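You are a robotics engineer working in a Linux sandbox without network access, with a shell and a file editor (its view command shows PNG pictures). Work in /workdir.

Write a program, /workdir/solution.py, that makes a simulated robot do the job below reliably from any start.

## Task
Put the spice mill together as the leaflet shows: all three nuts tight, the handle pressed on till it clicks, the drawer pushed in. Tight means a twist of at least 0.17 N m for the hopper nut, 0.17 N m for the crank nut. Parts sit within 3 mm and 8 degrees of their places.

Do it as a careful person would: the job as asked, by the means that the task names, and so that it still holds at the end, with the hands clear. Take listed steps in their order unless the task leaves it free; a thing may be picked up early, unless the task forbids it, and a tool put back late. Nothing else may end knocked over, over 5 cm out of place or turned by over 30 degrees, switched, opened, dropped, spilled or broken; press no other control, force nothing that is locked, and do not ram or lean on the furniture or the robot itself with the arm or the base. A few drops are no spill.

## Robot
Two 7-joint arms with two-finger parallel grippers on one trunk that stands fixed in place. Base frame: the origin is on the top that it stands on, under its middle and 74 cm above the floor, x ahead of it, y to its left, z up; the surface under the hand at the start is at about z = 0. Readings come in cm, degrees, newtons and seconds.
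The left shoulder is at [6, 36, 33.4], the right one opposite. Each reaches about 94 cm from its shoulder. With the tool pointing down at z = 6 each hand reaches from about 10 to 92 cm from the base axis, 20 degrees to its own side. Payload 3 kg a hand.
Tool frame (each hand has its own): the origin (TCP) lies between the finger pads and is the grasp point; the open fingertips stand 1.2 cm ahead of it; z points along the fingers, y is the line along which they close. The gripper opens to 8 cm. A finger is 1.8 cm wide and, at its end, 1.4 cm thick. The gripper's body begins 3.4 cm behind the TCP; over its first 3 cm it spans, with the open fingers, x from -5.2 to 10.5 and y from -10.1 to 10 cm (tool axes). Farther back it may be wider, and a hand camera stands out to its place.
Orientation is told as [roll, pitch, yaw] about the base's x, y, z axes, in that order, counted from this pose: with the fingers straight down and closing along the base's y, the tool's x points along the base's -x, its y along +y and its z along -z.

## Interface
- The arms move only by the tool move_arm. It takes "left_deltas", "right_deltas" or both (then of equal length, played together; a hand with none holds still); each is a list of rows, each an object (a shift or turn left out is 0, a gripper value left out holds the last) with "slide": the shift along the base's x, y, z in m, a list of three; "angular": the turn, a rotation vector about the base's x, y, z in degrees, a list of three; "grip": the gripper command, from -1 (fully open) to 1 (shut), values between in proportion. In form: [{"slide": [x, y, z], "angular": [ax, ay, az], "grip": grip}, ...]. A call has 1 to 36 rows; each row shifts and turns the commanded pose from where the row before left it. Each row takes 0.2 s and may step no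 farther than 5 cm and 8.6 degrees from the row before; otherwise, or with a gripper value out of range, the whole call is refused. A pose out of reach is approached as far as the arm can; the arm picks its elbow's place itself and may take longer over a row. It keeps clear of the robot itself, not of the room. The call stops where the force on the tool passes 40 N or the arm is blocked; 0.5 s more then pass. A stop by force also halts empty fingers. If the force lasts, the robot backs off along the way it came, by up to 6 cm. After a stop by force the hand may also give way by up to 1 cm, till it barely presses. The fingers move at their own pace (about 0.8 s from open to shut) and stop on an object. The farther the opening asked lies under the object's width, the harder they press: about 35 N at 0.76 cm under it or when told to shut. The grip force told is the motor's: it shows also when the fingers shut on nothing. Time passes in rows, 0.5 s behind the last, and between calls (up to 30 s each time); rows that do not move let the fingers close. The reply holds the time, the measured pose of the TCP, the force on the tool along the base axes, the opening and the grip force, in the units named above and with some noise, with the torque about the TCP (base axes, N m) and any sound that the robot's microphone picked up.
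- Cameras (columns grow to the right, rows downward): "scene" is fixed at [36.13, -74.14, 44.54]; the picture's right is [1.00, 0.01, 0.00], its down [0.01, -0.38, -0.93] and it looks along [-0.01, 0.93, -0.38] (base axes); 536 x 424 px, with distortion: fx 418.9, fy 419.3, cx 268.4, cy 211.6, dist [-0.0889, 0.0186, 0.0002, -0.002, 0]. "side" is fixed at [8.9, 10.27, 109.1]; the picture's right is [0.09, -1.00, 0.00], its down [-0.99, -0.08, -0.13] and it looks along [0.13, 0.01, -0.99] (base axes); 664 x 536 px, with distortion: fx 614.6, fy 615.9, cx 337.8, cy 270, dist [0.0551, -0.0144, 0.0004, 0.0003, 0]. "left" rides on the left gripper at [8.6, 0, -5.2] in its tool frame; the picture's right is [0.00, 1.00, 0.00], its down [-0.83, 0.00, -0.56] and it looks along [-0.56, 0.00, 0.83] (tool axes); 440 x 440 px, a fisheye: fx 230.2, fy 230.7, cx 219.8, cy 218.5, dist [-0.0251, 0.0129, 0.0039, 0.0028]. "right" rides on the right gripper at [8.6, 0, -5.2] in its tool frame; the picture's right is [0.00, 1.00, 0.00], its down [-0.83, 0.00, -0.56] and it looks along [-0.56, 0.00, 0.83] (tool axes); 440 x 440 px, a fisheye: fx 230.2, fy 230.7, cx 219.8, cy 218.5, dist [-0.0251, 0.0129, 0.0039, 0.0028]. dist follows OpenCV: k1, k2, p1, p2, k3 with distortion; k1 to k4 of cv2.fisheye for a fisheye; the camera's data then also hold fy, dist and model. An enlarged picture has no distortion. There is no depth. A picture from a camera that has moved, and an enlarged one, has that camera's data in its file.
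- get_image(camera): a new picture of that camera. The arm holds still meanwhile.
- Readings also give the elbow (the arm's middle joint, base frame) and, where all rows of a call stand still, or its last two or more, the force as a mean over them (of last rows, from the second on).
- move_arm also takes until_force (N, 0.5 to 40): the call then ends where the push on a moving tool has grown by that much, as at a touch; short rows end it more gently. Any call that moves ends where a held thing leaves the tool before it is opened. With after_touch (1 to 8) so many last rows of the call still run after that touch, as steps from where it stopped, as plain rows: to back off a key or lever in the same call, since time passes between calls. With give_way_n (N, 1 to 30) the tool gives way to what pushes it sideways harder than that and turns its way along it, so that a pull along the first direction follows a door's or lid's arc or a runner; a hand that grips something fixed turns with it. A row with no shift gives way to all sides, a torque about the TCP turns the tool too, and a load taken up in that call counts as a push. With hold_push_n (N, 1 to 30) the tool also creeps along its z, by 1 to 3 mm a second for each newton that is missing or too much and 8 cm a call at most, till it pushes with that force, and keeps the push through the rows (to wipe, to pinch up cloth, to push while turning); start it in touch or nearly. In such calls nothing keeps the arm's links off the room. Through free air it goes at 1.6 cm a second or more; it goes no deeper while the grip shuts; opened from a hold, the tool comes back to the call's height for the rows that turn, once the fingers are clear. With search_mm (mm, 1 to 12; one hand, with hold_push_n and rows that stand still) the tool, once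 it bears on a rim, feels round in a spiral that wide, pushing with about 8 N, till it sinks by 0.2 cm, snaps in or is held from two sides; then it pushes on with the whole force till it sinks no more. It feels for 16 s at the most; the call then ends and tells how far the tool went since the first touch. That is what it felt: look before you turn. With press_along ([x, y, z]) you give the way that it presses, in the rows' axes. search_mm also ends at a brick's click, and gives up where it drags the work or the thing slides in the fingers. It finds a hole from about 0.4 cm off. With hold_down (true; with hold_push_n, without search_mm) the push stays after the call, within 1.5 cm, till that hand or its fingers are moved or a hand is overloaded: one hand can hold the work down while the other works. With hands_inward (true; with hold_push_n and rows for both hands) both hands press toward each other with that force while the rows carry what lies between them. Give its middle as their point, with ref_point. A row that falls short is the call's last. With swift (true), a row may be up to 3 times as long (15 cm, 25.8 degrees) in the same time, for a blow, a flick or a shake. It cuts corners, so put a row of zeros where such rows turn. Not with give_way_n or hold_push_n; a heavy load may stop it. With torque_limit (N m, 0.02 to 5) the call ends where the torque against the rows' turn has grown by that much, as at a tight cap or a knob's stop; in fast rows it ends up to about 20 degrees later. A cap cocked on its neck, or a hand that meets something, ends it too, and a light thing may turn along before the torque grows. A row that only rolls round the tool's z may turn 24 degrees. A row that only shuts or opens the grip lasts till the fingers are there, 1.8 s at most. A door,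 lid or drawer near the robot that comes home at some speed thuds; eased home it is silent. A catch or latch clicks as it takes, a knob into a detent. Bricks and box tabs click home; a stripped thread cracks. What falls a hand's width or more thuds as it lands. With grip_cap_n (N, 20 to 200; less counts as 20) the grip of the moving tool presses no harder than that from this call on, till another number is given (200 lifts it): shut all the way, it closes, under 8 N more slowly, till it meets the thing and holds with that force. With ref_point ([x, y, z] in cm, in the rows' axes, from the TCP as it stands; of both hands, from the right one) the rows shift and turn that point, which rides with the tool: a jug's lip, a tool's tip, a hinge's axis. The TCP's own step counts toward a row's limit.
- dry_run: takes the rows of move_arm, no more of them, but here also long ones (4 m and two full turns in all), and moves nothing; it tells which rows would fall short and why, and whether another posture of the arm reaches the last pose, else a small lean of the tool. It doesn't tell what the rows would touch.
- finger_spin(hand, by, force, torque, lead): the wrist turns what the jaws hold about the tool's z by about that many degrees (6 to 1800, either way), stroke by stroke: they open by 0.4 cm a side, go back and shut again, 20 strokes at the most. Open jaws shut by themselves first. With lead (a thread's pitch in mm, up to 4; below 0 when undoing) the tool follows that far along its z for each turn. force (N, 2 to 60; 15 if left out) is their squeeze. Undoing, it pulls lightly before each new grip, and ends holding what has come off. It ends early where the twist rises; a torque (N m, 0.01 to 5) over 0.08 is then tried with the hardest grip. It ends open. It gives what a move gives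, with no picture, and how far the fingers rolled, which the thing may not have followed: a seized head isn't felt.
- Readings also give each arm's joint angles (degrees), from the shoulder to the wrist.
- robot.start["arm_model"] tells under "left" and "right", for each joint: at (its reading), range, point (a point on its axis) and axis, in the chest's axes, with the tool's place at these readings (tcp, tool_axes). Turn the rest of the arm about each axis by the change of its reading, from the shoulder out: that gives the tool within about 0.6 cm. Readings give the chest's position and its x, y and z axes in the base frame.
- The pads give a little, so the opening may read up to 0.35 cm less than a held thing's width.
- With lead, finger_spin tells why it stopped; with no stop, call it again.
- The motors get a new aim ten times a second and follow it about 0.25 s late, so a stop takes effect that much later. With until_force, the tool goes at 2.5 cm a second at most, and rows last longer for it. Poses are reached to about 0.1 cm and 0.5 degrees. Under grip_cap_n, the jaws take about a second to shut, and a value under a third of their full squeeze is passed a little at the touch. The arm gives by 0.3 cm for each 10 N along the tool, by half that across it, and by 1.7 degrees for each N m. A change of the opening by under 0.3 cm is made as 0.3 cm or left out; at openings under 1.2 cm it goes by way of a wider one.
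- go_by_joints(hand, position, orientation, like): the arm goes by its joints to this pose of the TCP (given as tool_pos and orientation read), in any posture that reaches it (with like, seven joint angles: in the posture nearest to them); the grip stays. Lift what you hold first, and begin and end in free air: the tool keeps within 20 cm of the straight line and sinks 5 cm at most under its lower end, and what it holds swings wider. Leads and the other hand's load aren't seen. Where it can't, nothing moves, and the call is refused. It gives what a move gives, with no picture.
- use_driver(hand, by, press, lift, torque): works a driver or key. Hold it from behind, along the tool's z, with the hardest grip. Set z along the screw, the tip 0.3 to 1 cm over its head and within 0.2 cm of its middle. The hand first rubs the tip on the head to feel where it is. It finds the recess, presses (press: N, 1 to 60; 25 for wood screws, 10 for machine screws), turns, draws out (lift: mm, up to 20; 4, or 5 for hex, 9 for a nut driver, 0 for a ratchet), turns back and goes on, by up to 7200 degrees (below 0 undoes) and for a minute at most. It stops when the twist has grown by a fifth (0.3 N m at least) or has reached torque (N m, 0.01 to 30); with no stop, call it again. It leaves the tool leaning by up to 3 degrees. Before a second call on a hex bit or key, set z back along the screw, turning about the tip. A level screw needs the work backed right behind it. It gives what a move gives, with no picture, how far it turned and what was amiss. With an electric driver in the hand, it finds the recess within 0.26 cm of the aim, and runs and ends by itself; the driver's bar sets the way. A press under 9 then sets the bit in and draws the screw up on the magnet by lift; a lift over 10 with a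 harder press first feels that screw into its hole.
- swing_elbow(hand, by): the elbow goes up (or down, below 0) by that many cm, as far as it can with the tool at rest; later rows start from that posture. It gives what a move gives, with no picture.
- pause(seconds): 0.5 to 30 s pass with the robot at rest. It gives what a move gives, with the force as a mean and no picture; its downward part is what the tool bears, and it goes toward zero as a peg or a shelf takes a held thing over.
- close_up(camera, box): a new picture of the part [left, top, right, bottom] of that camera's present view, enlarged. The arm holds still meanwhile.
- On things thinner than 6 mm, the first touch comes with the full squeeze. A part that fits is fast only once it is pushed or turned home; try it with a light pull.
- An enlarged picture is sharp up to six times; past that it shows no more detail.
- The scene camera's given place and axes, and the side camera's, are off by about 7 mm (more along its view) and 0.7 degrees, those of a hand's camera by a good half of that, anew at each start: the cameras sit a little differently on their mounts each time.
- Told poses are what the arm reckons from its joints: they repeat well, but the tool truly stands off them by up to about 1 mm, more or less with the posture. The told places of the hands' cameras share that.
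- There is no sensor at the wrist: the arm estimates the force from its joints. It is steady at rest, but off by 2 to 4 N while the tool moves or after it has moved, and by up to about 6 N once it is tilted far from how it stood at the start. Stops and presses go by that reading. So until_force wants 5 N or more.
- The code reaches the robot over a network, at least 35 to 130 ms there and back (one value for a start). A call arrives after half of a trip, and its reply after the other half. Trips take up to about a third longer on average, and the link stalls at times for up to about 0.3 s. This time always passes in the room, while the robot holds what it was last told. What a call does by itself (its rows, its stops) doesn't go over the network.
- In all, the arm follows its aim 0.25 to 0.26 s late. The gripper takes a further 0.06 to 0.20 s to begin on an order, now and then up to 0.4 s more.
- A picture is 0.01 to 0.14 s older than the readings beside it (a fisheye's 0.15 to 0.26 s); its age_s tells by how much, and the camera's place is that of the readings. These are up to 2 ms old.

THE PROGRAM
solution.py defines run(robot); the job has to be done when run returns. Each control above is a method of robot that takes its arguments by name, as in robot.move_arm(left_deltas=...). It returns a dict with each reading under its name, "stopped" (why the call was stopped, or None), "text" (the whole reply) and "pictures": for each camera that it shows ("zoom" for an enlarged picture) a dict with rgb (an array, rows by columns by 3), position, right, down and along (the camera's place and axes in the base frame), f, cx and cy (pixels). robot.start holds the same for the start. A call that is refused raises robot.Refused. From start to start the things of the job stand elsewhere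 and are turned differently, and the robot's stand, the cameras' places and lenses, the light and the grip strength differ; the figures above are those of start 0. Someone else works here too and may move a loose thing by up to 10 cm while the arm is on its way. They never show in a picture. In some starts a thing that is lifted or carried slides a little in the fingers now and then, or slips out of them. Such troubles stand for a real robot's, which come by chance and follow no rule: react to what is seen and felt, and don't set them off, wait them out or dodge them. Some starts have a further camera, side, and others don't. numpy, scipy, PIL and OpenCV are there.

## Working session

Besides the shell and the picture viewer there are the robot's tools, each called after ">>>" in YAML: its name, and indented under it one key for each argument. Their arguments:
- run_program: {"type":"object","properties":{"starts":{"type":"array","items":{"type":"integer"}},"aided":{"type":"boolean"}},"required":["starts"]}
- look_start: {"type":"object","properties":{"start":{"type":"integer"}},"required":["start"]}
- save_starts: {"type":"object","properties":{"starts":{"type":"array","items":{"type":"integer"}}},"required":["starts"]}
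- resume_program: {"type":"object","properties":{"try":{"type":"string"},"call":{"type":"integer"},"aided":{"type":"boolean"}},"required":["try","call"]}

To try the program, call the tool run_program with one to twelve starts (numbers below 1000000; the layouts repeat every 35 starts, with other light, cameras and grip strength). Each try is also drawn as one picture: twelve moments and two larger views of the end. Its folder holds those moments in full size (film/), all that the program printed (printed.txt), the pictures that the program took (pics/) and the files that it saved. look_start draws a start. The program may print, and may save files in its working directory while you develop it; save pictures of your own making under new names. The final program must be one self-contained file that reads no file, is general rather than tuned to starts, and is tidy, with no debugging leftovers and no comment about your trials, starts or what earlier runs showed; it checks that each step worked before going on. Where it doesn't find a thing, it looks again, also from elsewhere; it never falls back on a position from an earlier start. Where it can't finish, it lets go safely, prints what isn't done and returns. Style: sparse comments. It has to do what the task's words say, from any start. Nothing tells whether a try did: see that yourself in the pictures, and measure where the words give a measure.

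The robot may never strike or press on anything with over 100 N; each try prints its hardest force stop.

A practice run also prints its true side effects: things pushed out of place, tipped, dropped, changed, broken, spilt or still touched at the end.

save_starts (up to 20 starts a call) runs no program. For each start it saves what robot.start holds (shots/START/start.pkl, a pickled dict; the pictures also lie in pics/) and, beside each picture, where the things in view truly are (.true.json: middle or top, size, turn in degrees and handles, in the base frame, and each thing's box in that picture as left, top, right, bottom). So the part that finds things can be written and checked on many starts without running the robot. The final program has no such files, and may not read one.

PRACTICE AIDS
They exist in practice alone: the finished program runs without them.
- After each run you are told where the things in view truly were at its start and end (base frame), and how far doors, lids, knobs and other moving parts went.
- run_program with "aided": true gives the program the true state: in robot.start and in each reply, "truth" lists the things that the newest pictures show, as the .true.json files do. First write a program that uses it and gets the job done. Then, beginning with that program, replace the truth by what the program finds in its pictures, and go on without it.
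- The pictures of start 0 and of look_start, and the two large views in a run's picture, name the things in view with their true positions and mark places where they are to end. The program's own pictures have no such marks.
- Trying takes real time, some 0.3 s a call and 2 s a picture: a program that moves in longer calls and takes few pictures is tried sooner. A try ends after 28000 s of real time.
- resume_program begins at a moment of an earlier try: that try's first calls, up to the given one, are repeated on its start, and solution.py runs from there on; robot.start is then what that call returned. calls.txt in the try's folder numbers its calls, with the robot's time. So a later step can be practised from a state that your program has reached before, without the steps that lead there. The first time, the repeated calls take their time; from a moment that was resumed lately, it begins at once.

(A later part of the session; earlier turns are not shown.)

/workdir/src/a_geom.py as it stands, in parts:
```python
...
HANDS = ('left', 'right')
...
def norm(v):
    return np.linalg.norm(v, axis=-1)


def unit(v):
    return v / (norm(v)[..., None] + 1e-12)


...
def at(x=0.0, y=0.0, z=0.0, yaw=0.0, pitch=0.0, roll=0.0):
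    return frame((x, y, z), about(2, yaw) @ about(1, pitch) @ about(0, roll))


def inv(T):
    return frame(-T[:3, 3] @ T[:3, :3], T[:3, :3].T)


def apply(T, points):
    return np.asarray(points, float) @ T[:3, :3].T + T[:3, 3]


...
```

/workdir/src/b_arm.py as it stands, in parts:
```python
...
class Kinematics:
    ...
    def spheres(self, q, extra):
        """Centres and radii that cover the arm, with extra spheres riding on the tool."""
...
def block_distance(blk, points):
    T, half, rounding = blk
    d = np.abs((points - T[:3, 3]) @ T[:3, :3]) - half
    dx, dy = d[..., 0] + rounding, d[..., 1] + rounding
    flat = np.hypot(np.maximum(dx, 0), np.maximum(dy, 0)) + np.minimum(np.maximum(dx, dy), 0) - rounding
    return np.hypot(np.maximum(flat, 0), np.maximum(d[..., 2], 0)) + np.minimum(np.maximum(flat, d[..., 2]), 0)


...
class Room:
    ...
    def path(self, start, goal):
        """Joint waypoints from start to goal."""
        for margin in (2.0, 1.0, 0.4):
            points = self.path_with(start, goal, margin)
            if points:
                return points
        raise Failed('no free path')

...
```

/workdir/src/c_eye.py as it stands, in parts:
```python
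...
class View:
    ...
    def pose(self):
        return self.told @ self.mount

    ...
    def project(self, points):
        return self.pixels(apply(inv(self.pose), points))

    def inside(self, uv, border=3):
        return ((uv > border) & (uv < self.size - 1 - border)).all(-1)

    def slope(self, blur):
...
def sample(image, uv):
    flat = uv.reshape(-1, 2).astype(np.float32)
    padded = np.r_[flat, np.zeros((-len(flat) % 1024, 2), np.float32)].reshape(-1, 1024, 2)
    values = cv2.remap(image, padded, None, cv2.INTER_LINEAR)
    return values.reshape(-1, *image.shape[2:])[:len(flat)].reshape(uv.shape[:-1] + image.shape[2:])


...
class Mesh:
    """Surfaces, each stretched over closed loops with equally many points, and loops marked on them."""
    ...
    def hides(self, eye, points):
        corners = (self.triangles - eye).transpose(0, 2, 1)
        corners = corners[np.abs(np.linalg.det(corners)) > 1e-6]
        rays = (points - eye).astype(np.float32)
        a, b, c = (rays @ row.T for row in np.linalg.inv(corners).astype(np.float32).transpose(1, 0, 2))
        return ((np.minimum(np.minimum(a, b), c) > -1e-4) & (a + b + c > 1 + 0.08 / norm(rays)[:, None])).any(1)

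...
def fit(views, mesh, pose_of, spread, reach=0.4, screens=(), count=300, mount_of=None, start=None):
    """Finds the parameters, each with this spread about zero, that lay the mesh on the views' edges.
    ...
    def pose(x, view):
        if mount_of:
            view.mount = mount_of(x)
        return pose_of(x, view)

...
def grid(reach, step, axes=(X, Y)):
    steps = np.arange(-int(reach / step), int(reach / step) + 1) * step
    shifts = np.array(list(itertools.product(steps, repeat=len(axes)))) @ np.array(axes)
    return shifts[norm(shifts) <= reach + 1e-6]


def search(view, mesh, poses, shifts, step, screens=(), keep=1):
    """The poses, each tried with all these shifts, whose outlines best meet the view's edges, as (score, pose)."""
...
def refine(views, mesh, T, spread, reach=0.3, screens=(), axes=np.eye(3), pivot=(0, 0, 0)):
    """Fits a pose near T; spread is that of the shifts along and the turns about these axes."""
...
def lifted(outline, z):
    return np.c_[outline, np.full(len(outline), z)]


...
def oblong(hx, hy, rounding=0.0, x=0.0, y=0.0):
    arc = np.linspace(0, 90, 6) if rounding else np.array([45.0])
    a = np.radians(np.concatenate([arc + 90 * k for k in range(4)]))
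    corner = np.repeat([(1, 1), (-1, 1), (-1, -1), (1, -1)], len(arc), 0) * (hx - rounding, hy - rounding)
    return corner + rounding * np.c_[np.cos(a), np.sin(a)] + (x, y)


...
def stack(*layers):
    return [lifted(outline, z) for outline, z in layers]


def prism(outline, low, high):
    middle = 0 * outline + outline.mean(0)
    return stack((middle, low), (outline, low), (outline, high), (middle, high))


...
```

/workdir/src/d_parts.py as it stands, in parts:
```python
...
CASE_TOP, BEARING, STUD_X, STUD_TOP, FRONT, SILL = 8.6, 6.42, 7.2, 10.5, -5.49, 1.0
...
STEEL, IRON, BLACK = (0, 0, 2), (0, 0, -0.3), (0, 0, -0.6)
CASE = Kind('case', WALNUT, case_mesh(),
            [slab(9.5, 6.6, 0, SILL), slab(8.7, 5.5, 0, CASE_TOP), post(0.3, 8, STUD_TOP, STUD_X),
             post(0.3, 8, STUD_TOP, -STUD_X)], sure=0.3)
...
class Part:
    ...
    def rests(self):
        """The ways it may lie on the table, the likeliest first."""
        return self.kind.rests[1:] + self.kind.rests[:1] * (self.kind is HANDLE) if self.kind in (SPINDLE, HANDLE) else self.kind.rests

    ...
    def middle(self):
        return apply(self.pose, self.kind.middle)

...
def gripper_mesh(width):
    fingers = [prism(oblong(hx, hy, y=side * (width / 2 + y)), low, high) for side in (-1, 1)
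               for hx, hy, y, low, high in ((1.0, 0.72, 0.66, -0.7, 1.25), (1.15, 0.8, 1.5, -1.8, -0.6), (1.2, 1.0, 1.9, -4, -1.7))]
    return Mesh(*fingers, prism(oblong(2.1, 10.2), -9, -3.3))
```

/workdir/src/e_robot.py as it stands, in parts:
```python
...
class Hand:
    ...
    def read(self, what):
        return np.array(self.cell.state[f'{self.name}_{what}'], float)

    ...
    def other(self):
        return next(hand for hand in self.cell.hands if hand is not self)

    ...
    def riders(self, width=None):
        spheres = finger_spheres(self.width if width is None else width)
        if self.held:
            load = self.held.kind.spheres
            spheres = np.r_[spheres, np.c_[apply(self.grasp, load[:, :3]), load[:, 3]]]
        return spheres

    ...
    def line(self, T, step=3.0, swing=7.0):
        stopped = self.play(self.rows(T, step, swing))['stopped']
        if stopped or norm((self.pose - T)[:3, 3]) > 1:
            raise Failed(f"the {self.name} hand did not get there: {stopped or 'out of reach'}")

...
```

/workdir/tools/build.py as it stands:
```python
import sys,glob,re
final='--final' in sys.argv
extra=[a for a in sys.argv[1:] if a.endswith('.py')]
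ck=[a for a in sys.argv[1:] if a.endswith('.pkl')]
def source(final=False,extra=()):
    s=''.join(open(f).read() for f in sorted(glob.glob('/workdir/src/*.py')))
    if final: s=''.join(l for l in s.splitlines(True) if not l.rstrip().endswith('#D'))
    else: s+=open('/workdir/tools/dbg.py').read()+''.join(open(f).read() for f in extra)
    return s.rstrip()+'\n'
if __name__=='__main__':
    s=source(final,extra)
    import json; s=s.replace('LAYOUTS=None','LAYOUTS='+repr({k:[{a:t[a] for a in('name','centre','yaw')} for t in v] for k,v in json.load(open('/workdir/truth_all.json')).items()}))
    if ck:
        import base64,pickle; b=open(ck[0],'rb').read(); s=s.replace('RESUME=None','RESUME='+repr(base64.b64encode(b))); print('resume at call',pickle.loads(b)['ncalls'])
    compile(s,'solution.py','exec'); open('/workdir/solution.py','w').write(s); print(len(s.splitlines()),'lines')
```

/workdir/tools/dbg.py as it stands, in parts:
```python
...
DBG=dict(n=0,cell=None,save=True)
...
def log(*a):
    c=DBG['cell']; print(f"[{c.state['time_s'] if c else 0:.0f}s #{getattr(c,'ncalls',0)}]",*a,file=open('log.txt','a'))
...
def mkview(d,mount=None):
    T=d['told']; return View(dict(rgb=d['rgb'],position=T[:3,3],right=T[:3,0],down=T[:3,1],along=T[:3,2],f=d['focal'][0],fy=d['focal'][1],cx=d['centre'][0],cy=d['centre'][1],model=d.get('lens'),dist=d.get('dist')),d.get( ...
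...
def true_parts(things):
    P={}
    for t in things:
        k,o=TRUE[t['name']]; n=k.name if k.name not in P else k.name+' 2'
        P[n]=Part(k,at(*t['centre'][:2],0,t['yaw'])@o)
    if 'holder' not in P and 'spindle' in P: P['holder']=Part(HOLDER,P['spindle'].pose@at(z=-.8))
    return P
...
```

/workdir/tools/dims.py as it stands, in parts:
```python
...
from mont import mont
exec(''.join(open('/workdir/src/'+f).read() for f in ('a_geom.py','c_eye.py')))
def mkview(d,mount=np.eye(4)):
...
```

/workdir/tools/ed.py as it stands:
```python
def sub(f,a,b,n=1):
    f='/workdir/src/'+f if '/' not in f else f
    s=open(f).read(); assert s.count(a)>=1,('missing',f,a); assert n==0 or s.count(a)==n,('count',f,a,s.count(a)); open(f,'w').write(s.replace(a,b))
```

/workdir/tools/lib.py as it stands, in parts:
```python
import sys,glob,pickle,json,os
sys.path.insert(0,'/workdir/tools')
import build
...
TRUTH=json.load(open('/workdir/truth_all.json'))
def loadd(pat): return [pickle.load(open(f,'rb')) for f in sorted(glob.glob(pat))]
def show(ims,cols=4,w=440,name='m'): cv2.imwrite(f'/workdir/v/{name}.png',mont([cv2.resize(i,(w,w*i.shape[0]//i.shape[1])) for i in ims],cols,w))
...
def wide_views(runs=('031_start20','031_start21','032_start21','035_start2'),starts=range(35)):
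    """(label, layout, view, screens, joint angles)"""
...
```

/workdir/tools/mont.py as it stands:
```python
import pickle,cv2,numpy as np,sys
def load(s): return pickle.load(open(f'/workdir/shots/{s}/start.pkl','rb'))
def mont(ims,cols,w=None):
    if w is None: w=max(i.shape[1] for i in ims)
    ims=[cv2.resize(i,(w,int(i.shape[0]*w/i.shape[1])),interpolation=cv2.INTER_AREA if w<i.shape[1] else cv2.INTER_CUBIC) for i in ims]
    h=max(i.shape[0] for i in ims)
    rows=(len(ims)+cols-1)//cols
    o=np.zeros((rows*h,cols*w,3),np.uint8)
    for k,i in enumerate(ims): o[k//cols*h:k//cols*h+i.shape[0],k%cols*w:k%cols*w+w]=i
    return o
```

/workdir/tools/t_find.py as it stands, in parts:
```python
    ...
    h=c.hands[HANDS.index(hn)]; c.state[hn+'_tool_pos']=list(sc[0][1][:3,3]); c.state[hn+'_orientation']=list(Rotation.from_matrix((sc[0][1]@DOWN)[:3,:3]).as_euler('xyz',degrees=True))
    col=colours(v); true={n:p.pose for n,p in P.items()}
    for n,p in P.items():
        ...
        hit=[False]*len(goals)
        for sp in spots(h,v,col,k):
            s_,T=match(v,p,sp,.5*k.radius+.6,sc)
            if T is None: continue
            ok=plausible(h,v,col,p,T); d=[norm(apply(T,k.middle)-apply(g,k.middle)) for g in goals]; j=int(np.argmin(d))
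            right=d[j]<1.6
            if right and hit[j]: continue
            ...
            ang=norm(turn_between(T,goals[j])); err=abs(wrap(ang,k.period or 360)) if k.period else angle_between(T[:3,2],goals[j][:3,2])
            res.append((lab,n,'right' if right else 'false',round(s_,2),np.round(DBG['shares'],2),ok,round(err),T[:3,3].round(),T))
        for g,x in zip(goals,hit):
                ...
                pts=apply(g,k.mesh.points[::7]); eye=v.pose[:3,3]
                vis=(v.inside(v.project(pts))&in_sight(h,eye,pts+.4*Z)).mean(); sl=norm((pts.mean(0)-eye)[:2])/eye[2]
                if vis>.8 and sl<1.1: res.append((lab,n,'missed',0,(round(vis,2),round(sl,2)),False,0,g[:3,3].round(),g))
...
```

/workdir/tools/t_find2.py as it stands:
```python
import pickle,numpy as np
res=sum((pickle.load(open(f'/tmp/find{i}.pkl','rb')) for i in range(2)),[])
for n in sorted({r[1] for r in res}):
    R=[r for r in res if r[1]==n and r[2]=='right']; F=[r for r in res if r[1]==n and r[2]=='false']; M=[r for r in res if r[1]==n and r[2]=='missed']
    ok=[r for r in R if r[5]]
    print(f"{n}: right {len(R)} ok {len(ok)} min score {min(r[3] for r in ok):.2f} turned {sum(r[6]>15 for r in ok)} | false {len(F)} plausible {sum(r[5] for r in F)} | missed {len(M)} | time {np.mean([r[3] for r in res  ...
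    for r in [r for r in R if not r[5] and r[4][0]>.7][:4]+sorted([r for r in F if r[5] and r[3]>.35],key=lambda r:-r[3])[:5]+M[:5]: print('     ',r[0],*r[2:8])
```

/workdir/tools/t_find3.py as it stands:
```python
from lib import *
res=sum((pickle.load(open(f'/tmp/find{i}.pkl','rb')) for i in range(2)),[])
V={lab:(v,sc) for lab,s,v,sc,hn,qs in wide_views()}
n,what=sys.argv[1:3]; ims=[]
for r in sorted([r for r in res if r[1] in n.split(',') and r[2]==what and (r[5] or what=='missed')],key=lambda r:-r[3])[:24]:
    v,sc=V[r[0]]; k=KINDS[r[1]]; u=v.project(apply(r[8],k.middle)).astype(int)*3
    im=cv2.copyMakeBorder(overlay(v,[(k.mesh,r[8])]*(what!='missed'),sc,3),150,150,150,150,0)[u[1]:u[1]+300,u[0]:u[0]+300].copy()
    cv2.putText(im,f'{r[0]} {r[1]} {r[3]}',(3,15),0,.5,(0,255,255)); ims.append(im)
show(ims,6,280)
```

View /workdir/v/m1.png

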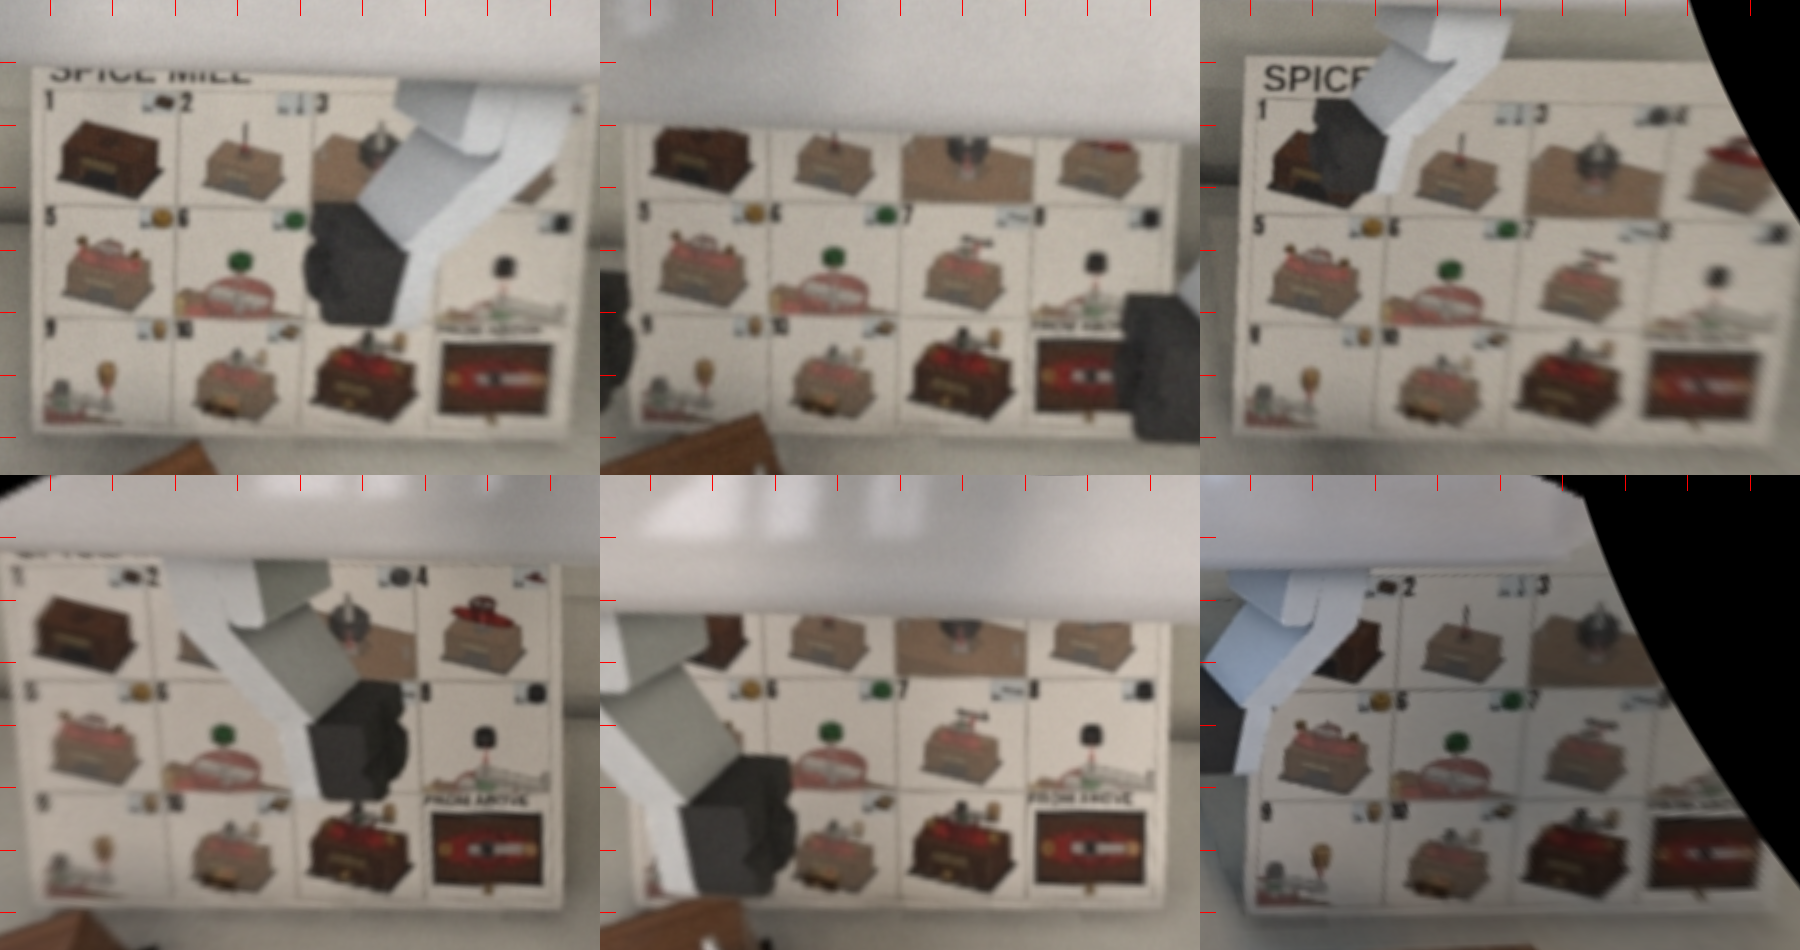

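View /workdir/v/m.png

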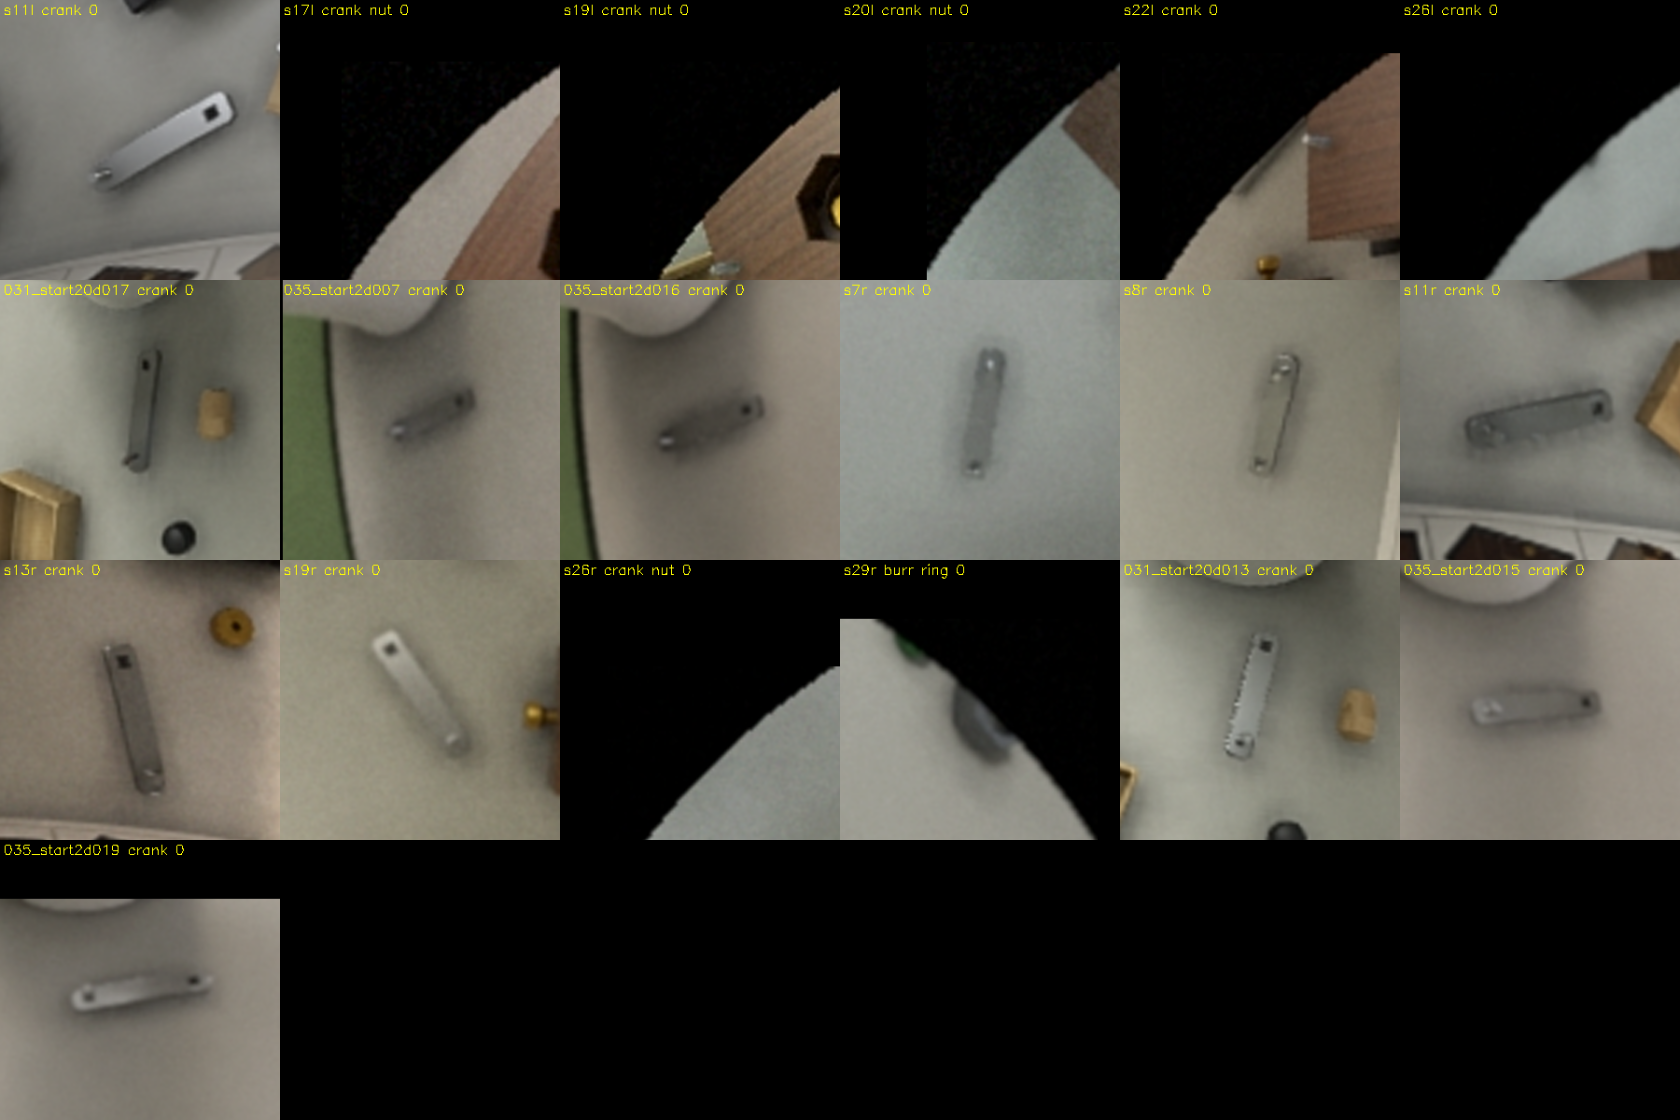

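```bash
cd /workdir && cat > src/j_find.py <<'EOF'


# ---------------------------------------------------------------- finding things

def blurred(image, sigma):
    return cv2.GaussianBlur(image.astype(np.float32), (0, 0), sigma)


def grown(mask, by):
    return cv2.dilate(mask.astype(np.uint8), np.ones((2 * by + 1,) * 2, np.uint8)) > 0


def likeness(colour, tint):
    """Which of these colours suit the tint; glare may pale it."""
    cast, hue, full = colour[..., :2], unit(np.array(tint[:2])), norm(np.array(tint[:2]))
    depth = np.clip(cast @ hue, min(0.5 * full, 0.2), 1.6 * full)
    off = norm(cast - depth[..., None] * hue)
    return (off < (0.06 + 0.15 * depth if full else 0.13)) & (colour[..., 2] < tint[2])


class Outlook:
    """A hand's wide picture of the table, with the pixels that no known thing covers and their colours."""

    def __init__(self, hand, view):
        self.hand, self.view, self.eye = hand, view, view.pose[:3, 3]
        self.free = self.uncovered()
        light = np.log(blurred(view.rgb, 0.7) + 8)
        shade, cast = light.mean(2), -np.diff(light, axis=2)
        self.detail = np.abs(shade - blurred(shade, 2))
        grey = self.free & (norm(cast) < 0.3) & (blurred(self.detail, 2) < 0.025)
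        values = np.dstack([cast, shade])
        usual = np.median(values[grey], 0) if grey.any() else np.zeros(3)
        bare = (grey & (norm(cast - usual[:2]) < 0.17))[..., None]
        self.colour = values - (blurred(values * bare, 12) + 0.02 * usual) / (blurred(bare, 12)[..., None] + 0.02)

    def ground(self, uv, z=0.0):
        rays = self.view.rays(uv)
        return self.eye + rays * (z - self.eye[2]) / np.minimum(rays[..., 2:], -0.1)

    def uncovered(self):
        hand, cell = self.hand, self.hand.cell
        uv = np.stack(np.meshgrid(*(np.arange(2, n, 5.0) for n in self.view.size)), -1)
        ground = self.ground(uv)
        free = self.view.inside(uv) & (norm(ground - self.eye) < 1.9 * self.eye[2]) & (np.abs(ground[..., 0] - 33) < 39)
        points = ground[free]
        rays = np.linspace(points, self.eye, 40)
        hidden = np.min([block_distance(blk, rays) for blk in cell.stand], (0, 1)) < 0.3
        for blk in (blk for part in cell.known for blk in part.blocks):
            hidden |= block_distance(blk, rays[:int((blk[0][2, 3] + blk[1][2]) * 40 / self.eye[2]) + 9]).min(0) < 0.1
        centres, radii = hand.other.arm.spheres(hand.other.q, hand.other.riders())
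        hidden |= (norm(np.cross(unit(points - self.eye)[:, None], centres[0] - self.eye)) < radii).any(1)
        for mesh, T in hand.screens:
            hidden |= mesh.hides(apply(inv(T), self.eye), apply(inv(T), points))
        free[free] = ~hidden
        return ~grown(~free.repeat(5, 0).repeat(5, 1), 2)

    def shape(self, mesh, pose):
        mask = np.zeros(self.free.shape, np.uint8)
        for corners in self.view.project(apply(pose, mesh.triangles)).round().astype(np.int32):
            cv2.fillConvexPoly(mask, corners, 1)
        return mask > 0

    def spots(self, kind):
        """Places on the table with a blob of this kind's colour and about its size."""
        like = likeness(self.colour, kind.tint) & self.free
        like = like * np.minimum(self.detail / 0.04, 1) ** 2 if kind.tint is STEEL else like
        sigma = 0.4 * kind.radius * self.view.focal[0] / self.eye[2]
        xx, xy, yy = (cv2.Sobel(blurred(like, sigma), cv2.CV_32F, 2 - k, k) * sigma ** 2 / 4 for k in range(3))
        strength = -(xx + yy) / 2 - 0.8 * np.hypot((xx - yy) / 2, xy)
        peak = (strength > 0.012) & (strength == cv2.dilate(strength, np.ones((int(3 * sigma) | 1,) * 2, np.uint8)))
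        uv = np.argwhere(peak & self.free)[np.argsort(-strength[peak & self.free])[:10], ::-1]
        return self.ground(uv, min(kind.middle[2], 0.55 * kind.radius))

    def suits(self, kind, pose):
        """Whether a part at this pose is mostly in view, has its kind's colour and stands on the grey table."""
        shape = self.shape(kind.mesh, pose)
        around = grown(shape, 10) & ~grown(shape, 3) & self.free
        if not around.any() or self.view.inside(self.view.project(apply(pose, kind.mesh.points))).mean() < 0.85:
            DBG['shares'] = 0, 0, 0  #D
            return False
        like, grey = likeness(self.colour[shape], kind.tint), likeness(self.colour[around], STEEL)
        DBG['shares'] = self.free[shape].mean(), like.mean(), grey.mean()  #D
        return self.free[shape].mean() > 0.8 and like.mean() > 0.3 and grey.mean() > 0.5


def match(view, kind, rests, spot, reach, screens):
    """The pose near this spot in which the kind best suits the picture, as (score, pose)."""
    step, found, results = max(reach / 9, 0.15), [], [(0.0, None)]
    for rest in rests:
        period = 360 if abs(rest[2, 2]) < 0.9 else kind.period or 1
        yaws = np.linspace(0, period, int(np.radians(period) * kind.radius / step / 2.5) + 1, endpoint=False)
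        for sector in np.array_split(yaws, max(period // 90, 1)):
            poses = [at(*spot[:2], 0, yaw) @ rest for yaw in sector]
            found += [(score, T, rest) for score, T in search(view, kind.mesh, poses, grid(reach, step), step, screens)]
    for _, T, rest in sorted(found, key=best)[-4:]:
        score, T = refine([view], kind.mesh, T, (0.4, 0.4, 0, 0, 0, 8), 1.5 * step, screens, pivot=kind.middle)
        results.append((score - 0.06 * (rest is not rests[0]), T))
    return max(results, key=best)
EOF
python3 - <<'EOF'
import sys; sys.path.insert(0,'/workdir/tools')
from ed import sub
sub('c_eye.py','''    def inside(self, uv, border=3):
        return ((uv > border) & (uv < self.size - 1 - border)).all(-1)
''','''    def rays(self, uv):
        """The directions in which these pixels of a fisheye look."""
        xy = (uv - self.centre) / self.focal
        t = norm(xy)[..., None] / np.polyval([*self.dist[::-1], 1], np.minimum(norm(xy)[..., None] ** 2, 1.2))
        return np.concatenate([unit(xy) * np.sin(t), np.cos(t)], -1) @ self.pose[:3, :3].T

    def inside(self, uv, border=3):
        lit = self.lens != 'fisheye' or norm(uv - self.centre) < 0.555 * self.size[0]
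        return ((uv > border) & (uv < self.size - 1 - border)).all(-1) & lit
''')
s=open('/workdir/tools/t_find.py').read()
s=s.replace("col=colours(v); ","").replace("        for sp in spots(h,v,col,k):\n            s_,T=match(v,p,sp,.5*k.radius+.6,sc)","        O=Outlook(h,v)\n        for rank,sp in enumerate(O.spots(k)):\n            s_,T=match(v,k,p.rests[:1],sp,.5*k.radius+.6,sc)").replace("plausible(h,v,col,p,T)","O.suits(k,T)")
s=s.replace("(v.inside(v.project(pts))&in_sight(h,eye,pts+.4*Z)).mean()","sample(O.free.astype(np.float32),v.project(pts)).mean()").replace("d[j]<1.6","d[j]<2.2").replace("T[:3,3].round(),T))","T[:3,3].round(),T,rank))")
open('/workdir/tools/t_find.py','w').write(s)
s=open('/workdir/tools/t_find2.py').read().replace("turned {","rank {max(r[9] for r in ok)} turned {")
open('/workdir/tools/t_find2.py','w').write(s)
s=open('/workdir/tools/t_find3.py').read().replace("u=v.project(apply(r[8],k.middle)).astype(int)*3","u=np.clip(v.project(apply(r[8],k.middle)).astype(int),0,439)*3")
open('/workdir/tools/t_find3.py','w').write(s)
EOF
cd tools; cat > t_a.py <<'EOF'
from lib import *
R=[]
for lab,s,v,sc,hn,qs in wide_views(runs=()):
    m=v.rgb.max(2)>14; yy,xx=np.nonzero(~cv2.morphologyEx(m.astype(np.uint8),cv2.MORPH_CLOSE,np.ones((5,5))).astype(bool)); r=np.hypot(xx-v.centre[0],yy-v.centre[1]); R.append((np.percentile(r[r>225],1).round(),round(v.focal[0])))
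print(sorted(R)[:5],sorted(R)[-5:])
EOF
export OMP_NUM_THREADS=1; python3 t_a.py;  time (python3 t_find.py 0 2 & python3 t_find.py 1 2; wait); python3 t_find2.py;  python3 t_find3.py 'crank,burr ring,crank nut,handle,holder,drawer,collar,hopper nut,case' false
```

```text
[(np.float64(227.0), 230), (np.float64(228.0), 230), (np.float64(237.0), 230), (np.float64(241.0), 230), (np.float64(244.0), 230)] [(np.float64(261.0), 230), (np.float64(261.0), 230), (np.float64(261.0), 230), (np.float64(261.0), 230), (np.float64(261.0), 230)]
burr ring: right 60 ok 53 min score 0.50 rank 1 turned 1 | false 880 plausible 17 | missed 0 | time 0.4
      s33l false 0.36 [1.   0.31 0.99] True 12 [ 44. -22.  -0.]
case: right 73 ok 45 min score 0.77 rank 0 turned 21 | false 90 plausible 1 | missed 0 | time 0.4
      s6l right 0.44 [0.87 0.27 0.99] False 1 [37. -3. -0.]
      s19l right 0.87 [0.78 0.51 0.88] False 1 [40.  7. -0.]
      s22l false 0.47 [0.86 0.42 0.89] True 180 [37.  3. -0.]
collar: right 59 ok 56 min score 0.69 rank 1 turned 0 | false 290 plausible 3 | missed 0 | time 0.2
      s11l right 0.91 [0.76 0.95 1.  ] False 0 [35. 19. -0.]
      s31r false 0.38 [1.   0.33 0.51] True 0 [ 41. -76.  -0.]
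      s31r false 0.36 [1.   0.31 0.52] True 0 [ 37. -76.  -0.]
crank: right 41 ok 33 min score 0.44 rank 9 turned 7 | false 928 plausible 311 | missed 1 | time 1.7
      s22r right 0.68 [0.73 1.   1.  ] False 179 [ 30. -15.   0.]
      s23r false 0.73 [0.82 0.53 0.99] True 132 [ 44. -30.  -0.]
      s23r false 0.72 [0.83 0.53 0.99] True 48 [ 45. -38.  -0.]
      032_start21d018 false 0.65 [0.89 0.36 0.51] True 5 [ 61. -75.  -0.]
      s6l false 0.62 [0.89 1.   1.  ] True 101 [43.  4. -0.]
      s21r false 0.62 [0.85 0.48 0.56] True 4 [ 61. -75.  -0.]
      035_start2d007 missed 0 (np.float32(1.0), np.float64(0.91)) False 0 [ 20. -28.   0.]
crank nut: right 42 ok 38 min score 0.84 rank 1 turned 0 | false 685 plausible 5 | missed 0 | time 0.2
      035_start2d015 false 0.59 [1.   0.98 0.63] True 0 [ 26. -92.   0.]
      032_start21d004 false 0.44 [1.   0.33 1.  ] True 0 [44. 50. -0.]
drawer: right 63 ok 49 min score 0.51 rank 1 turned 0 | false 175 plausible 37 | missed 0 | time 0.5
      031_start20d005 right 0.75 [0.79 0.92 1.  ] False 0 [ 35. -50.  -0.]
      031_start21d001 right 0.63 [0.78 0.87 0.98] False 6 [ 40. -33.   0.]
      032_start21d001 right 0.65 [0.77 0.88 0.98] False 2 [ 40. -33.   0.]
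handle: right 45 ok 38 min score 0.59 rank 0 turned 12 | false 637 plausible 100 | missed 0 | time 1.0
      035_start2d015 false 0.83 [1.   0.53 0.78] True 132 [ 59. -98.   2.]
      s0l false 0.73 [1.   0.33 1.  ] True 155 [45.  0.  2.]
      031_start20d004 false 0.72 [1.   0.42 1.  ] True 8 [17. -1.  2.]
      031_start20d001 false 0.71 [1.   0.38 1.  ] True 16 [ 19. -18.   2.]
      s0l false 0.7 [1.   0.33 1.  ] True 158 [45.  0.  2.]
holder: right 71 ok 51 min score 0.44 rank 1 turned 0 | false 231 plausible 0 | missed 1 | time 0.2
      s26r right 0.51 [0.71 0.74 0.99] False 2 [39. 34. -0.]
      s12r missed 0 (np.float32(1.0), np.float64(0.99)) False 0 [38. 16.  0.]
hopper: right 30 ok 20 min score 0.77 rank 0 turned 0 | false 9 plausible 0 | missed 0 | time 0.1
      031_start21d009 right 0.71 [1.   0.25 0.95] False 0 [22. 24. -0.]
      032_start21d009 right 0.72 [1.   0.25 0.95] False 0 [22. 24. -0.]
      035_start2d007 right 0.71 [0.77 0.35 0.99] False 3 [18. 46. -0.]
hopper nut: right 98 ok 86 min score 0.67 rank 2 turned 0 | false 397 plausible 3 | missed 0 | time 0.2
      031_start21d001 right 0.64 [0.79 0.76 1.  ] False 0 [ 40. -22.  -0.]
      s31r right 0.95 [1.   0.21 1.  ] False 0 [ 28. -52.  -0.]
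real	4m28.506s
user	8m34.941s
sys	0m0.794s
```

View /workdir/v/m.png

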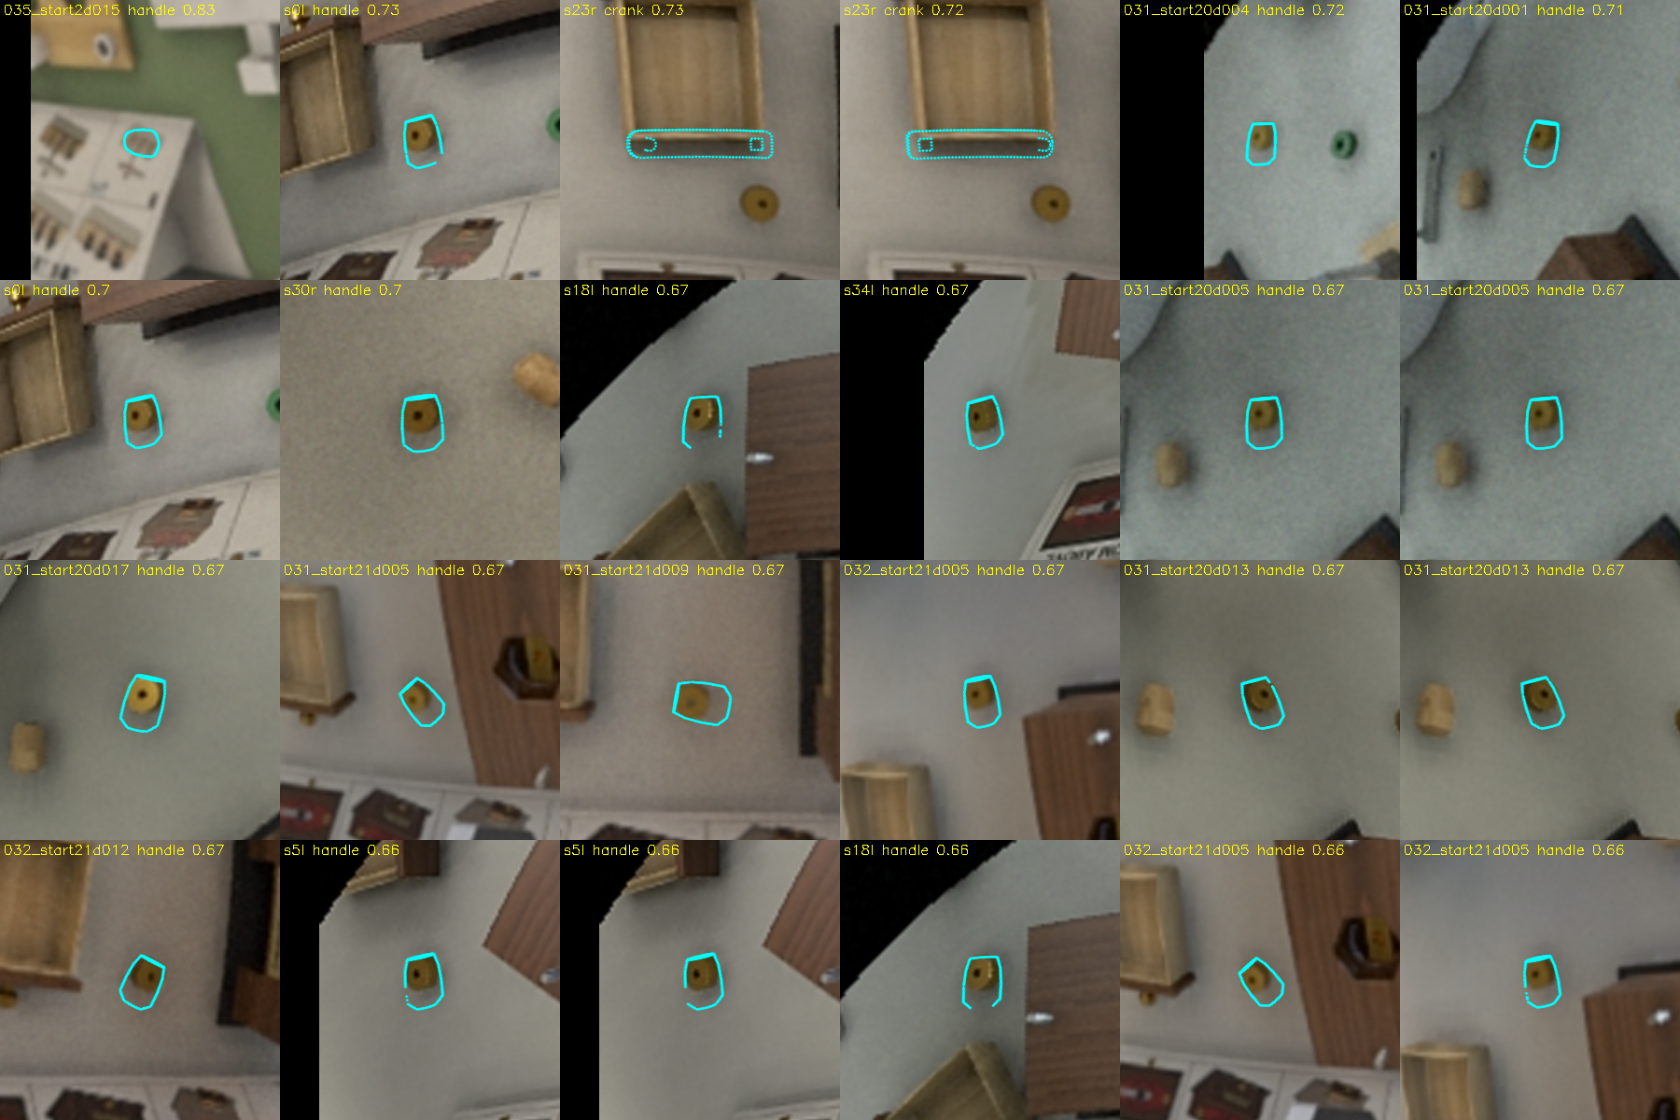

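```bash
cd /workdir/tools && cat > t_a.py <<'EOF'
from lib import *
rows=[]; ims=[]
for lab,s,v,sc,hn,qs in wide_views():
    P=true_parts(TRUTH[str(s)]); p=P['case']
    if not v.inside(v.project(p.points),8).all(): continue
    f=search(v,CASE.mesh,[p.pose],grid(2,.2),.2,sc)
    if not f: continue
    sco,T=refine([v],CASE.mesh,f[0][1],(.3,.3,.05,0,0,3),.2,sc,pivot=CASE.middle)
    e=apply(inv(T),v.pose[:3,3]); front=e[1]<0; U=T if front else T@at(yaw=180)
    graze=np.degrees(np.arcsin((abs(e[1])-5.5)/norm(e-(0,5.5*np.sign(e[1]),3))))
    if graze<10 or sco<.6: continue
    x,z=np.meshgrid(np.arange(-8,8.1,.25),np.arange(1.6,4.1,.25)); pts=apply(U,np.stack([x,0*x+FRONT,z],-1))
    if sum(m.hides(apply(inv(S),v.pose[:3,3]),apply(inv(S),pts.reshape(-1,3))).mean() for m,S in sc+[(o.kind.mesh,o.pose) for o in P.values() if o is not p])>.15: continue
    L=np.log(sample(v.rgb.astype(np.float32),v.project(pts))+8); mid,fl=np.median(L[abs(x)<3.5],0),np.median(L[abs(x)>5],0)
    d=mid-fl; rows.append((front,round(graze),round(d.mean(),2),round(d[0]-d[2],2),lab))
    x,z=np.meshgrid(np.arange(-10,10,.08),np.arange(10,-1,-.08)); im=sample(v.rgb[:,:,::-1].copy(),v.project(apply(U,np.stack([x,0*x+FRONT,z],-1))))
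    im=(255*(im/255)**.6).astype(np.uint8); cv2.putText(im,str(rows[-1][:4]).replace('np.','').replace('float32',''),(2,12),0,.4,(0,255,255)); ims.append(im)
for fr in (True,False): print(fr,sorted([(r[1],float(r[2]),float(r[3])) for r in rows if r[0]==fr]).__repr__().replace('00000','').replace('99999','')[:10] and [(r[1],f'{r[2]:.2f}',f'{r[3]:.2f}') for r in sorted(rows) if r[0]==fr])
show(ims[:36],6,260)
EOF
OMP_NUM_THREADS=1 python3 t_a.py
```

```text
True [(11, '-1.04', '-0.21'), (24, '-0.79', '-0.54'), (24, '-0.50', '-0.63'), (24, '-0.46', '-0.61'), (29, '-0.74', '-0.58'), (29, '-0.50', '-0.68'), (38, '-0.65', '-0.68'), (38, '-0.58', '-0.68')]
False [(12, '-0.11', '0.09'), (12, '0.06', '-0.13'), (20, '-0.10', '0.04'), (21, '-0.03', '-0.04'), (23, '-0.07', '0.03'), (28, '-0.02', '0.02'), (29, '-0.08', '-0.06'), (29, '-0.07', '-0.05')]
```

View /workdir/v/m.png

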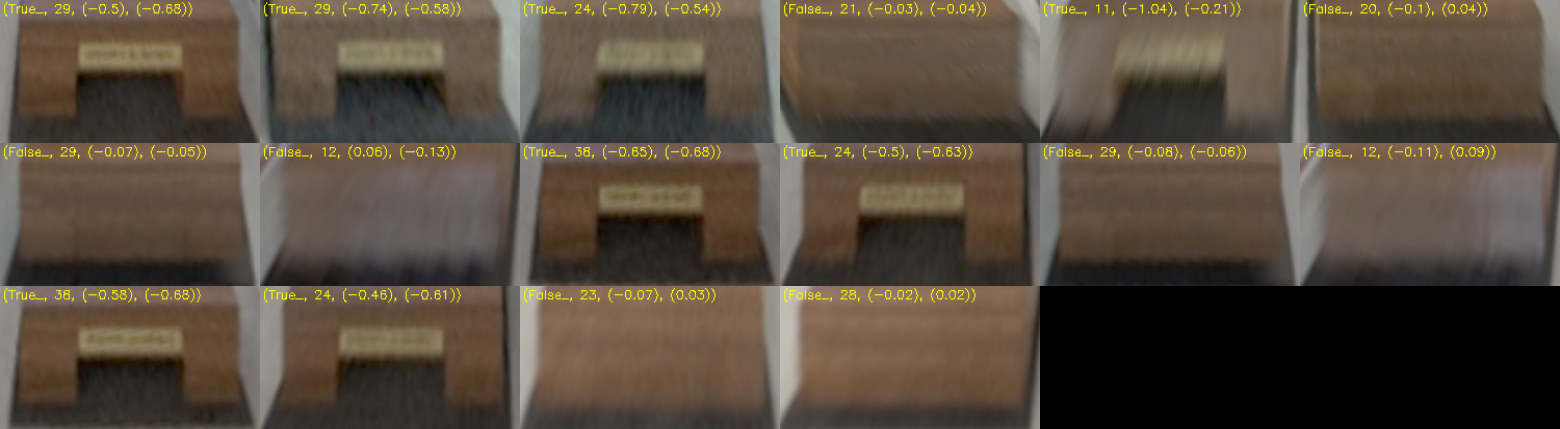

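```bash
cd /workdir/tools && cat > t_a.py <<'EOF'
from lib import *
def panel(u0,u1,w0,w1): return lifted(oblong((u1-u0)/2,(w1-w0)/2,x=(u0+u1)/2,y=(w0+w1)/2),0)
mesh=Mesh(prism(oblong(21,15.2,y=15.2),-.1,0),marks=[panel(11,19.6,1.9,7.4),panel(.1,10.1,18.2,23)])
ims=[]
for run,s in (('035_start2',2),('031_start20',20)):
    ck=pickle.load(open(f'/workdir/runs/{run}/ck_cal.pkl','rb')); M={n:h[0] for n,h in zip(HANDS,ck['hands'])}
    D=loadd(f'/workdir/runs/{run}/d*_wide.pkl'); V=[mkview(d,M[d['hand']]) for d in D]; SC={id(v):[(gripper_mesh(d['w']),d['tool'])] for v,d in zip(V,D)}
    P=true_parts(TRUTH[str(s)])['leaflet'].pose; x=None
    for reach in (2,1,.5):
        x,sc=fit(V,mesh,lambda x,v:P@at(x[0],x[1],x[2],x[3],0,54.5+x[4]),[1,2,1,1,3],reach,screens=lambda v:SC[id(v)],start=x)
    print(x.round(2),sc); T=P@at(x[0],x[1],x[2],x[3],0,54.5+x[4])
    u,w=np.meshgrid(np.arange(-24,24,.055),np.arange(35,-3,-.055)); pts=apply(T,np.stack([u,w,0*u],-1))
    st=[]
    for v in V:
        uv=v.project(pts); im=sample(v.rgb[:,:,::-1].astype(np.float32),uv); m,S=SC[id(v)][0]
        hid=m.hides(apply(inv(S),v.pose[:3,3]),apply(inv(S),pts[::8,::8].reshape(-1,3))).reshape(pts[::8,::8].shape[:2])
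        hid=grown(cv2.resize(hid.astype(np.uint8),u.shape[::-1]),25)|~v.inside(uv); im[hid]=np.nan; st.append(im)
    im=np.nan_to_num(np.nanmedian(st,0)).astype(np.uint8)
    for a in range(-22,23): cv2.line(im,(int((a+24)/.055),0),(int((a+24)/.055),20 if a%5==0 else 8),(0,0,255))
    for a in range(0,35): cv2.line(im,(0,int((35-a)/.055)),(20 if a%5==0 else 8,int((35-a)/.055)),(0,0,255))
    ims.append(im)
show(ims,2,873)
EOF
OMP_NUM_THREADS=1 python3 t_a.py 2>&1 | grep -v -i warn
```

```text
  im=np.nan_to_num(np.nanmedian(st,0)).astype(np.uint8)
[ 0.03  0.15  0.28 -0.03  5.03] 0.8562554673812867
[ 0.11 -0.03  0.22 -0.01  5.13] 0.8228181788691934
```

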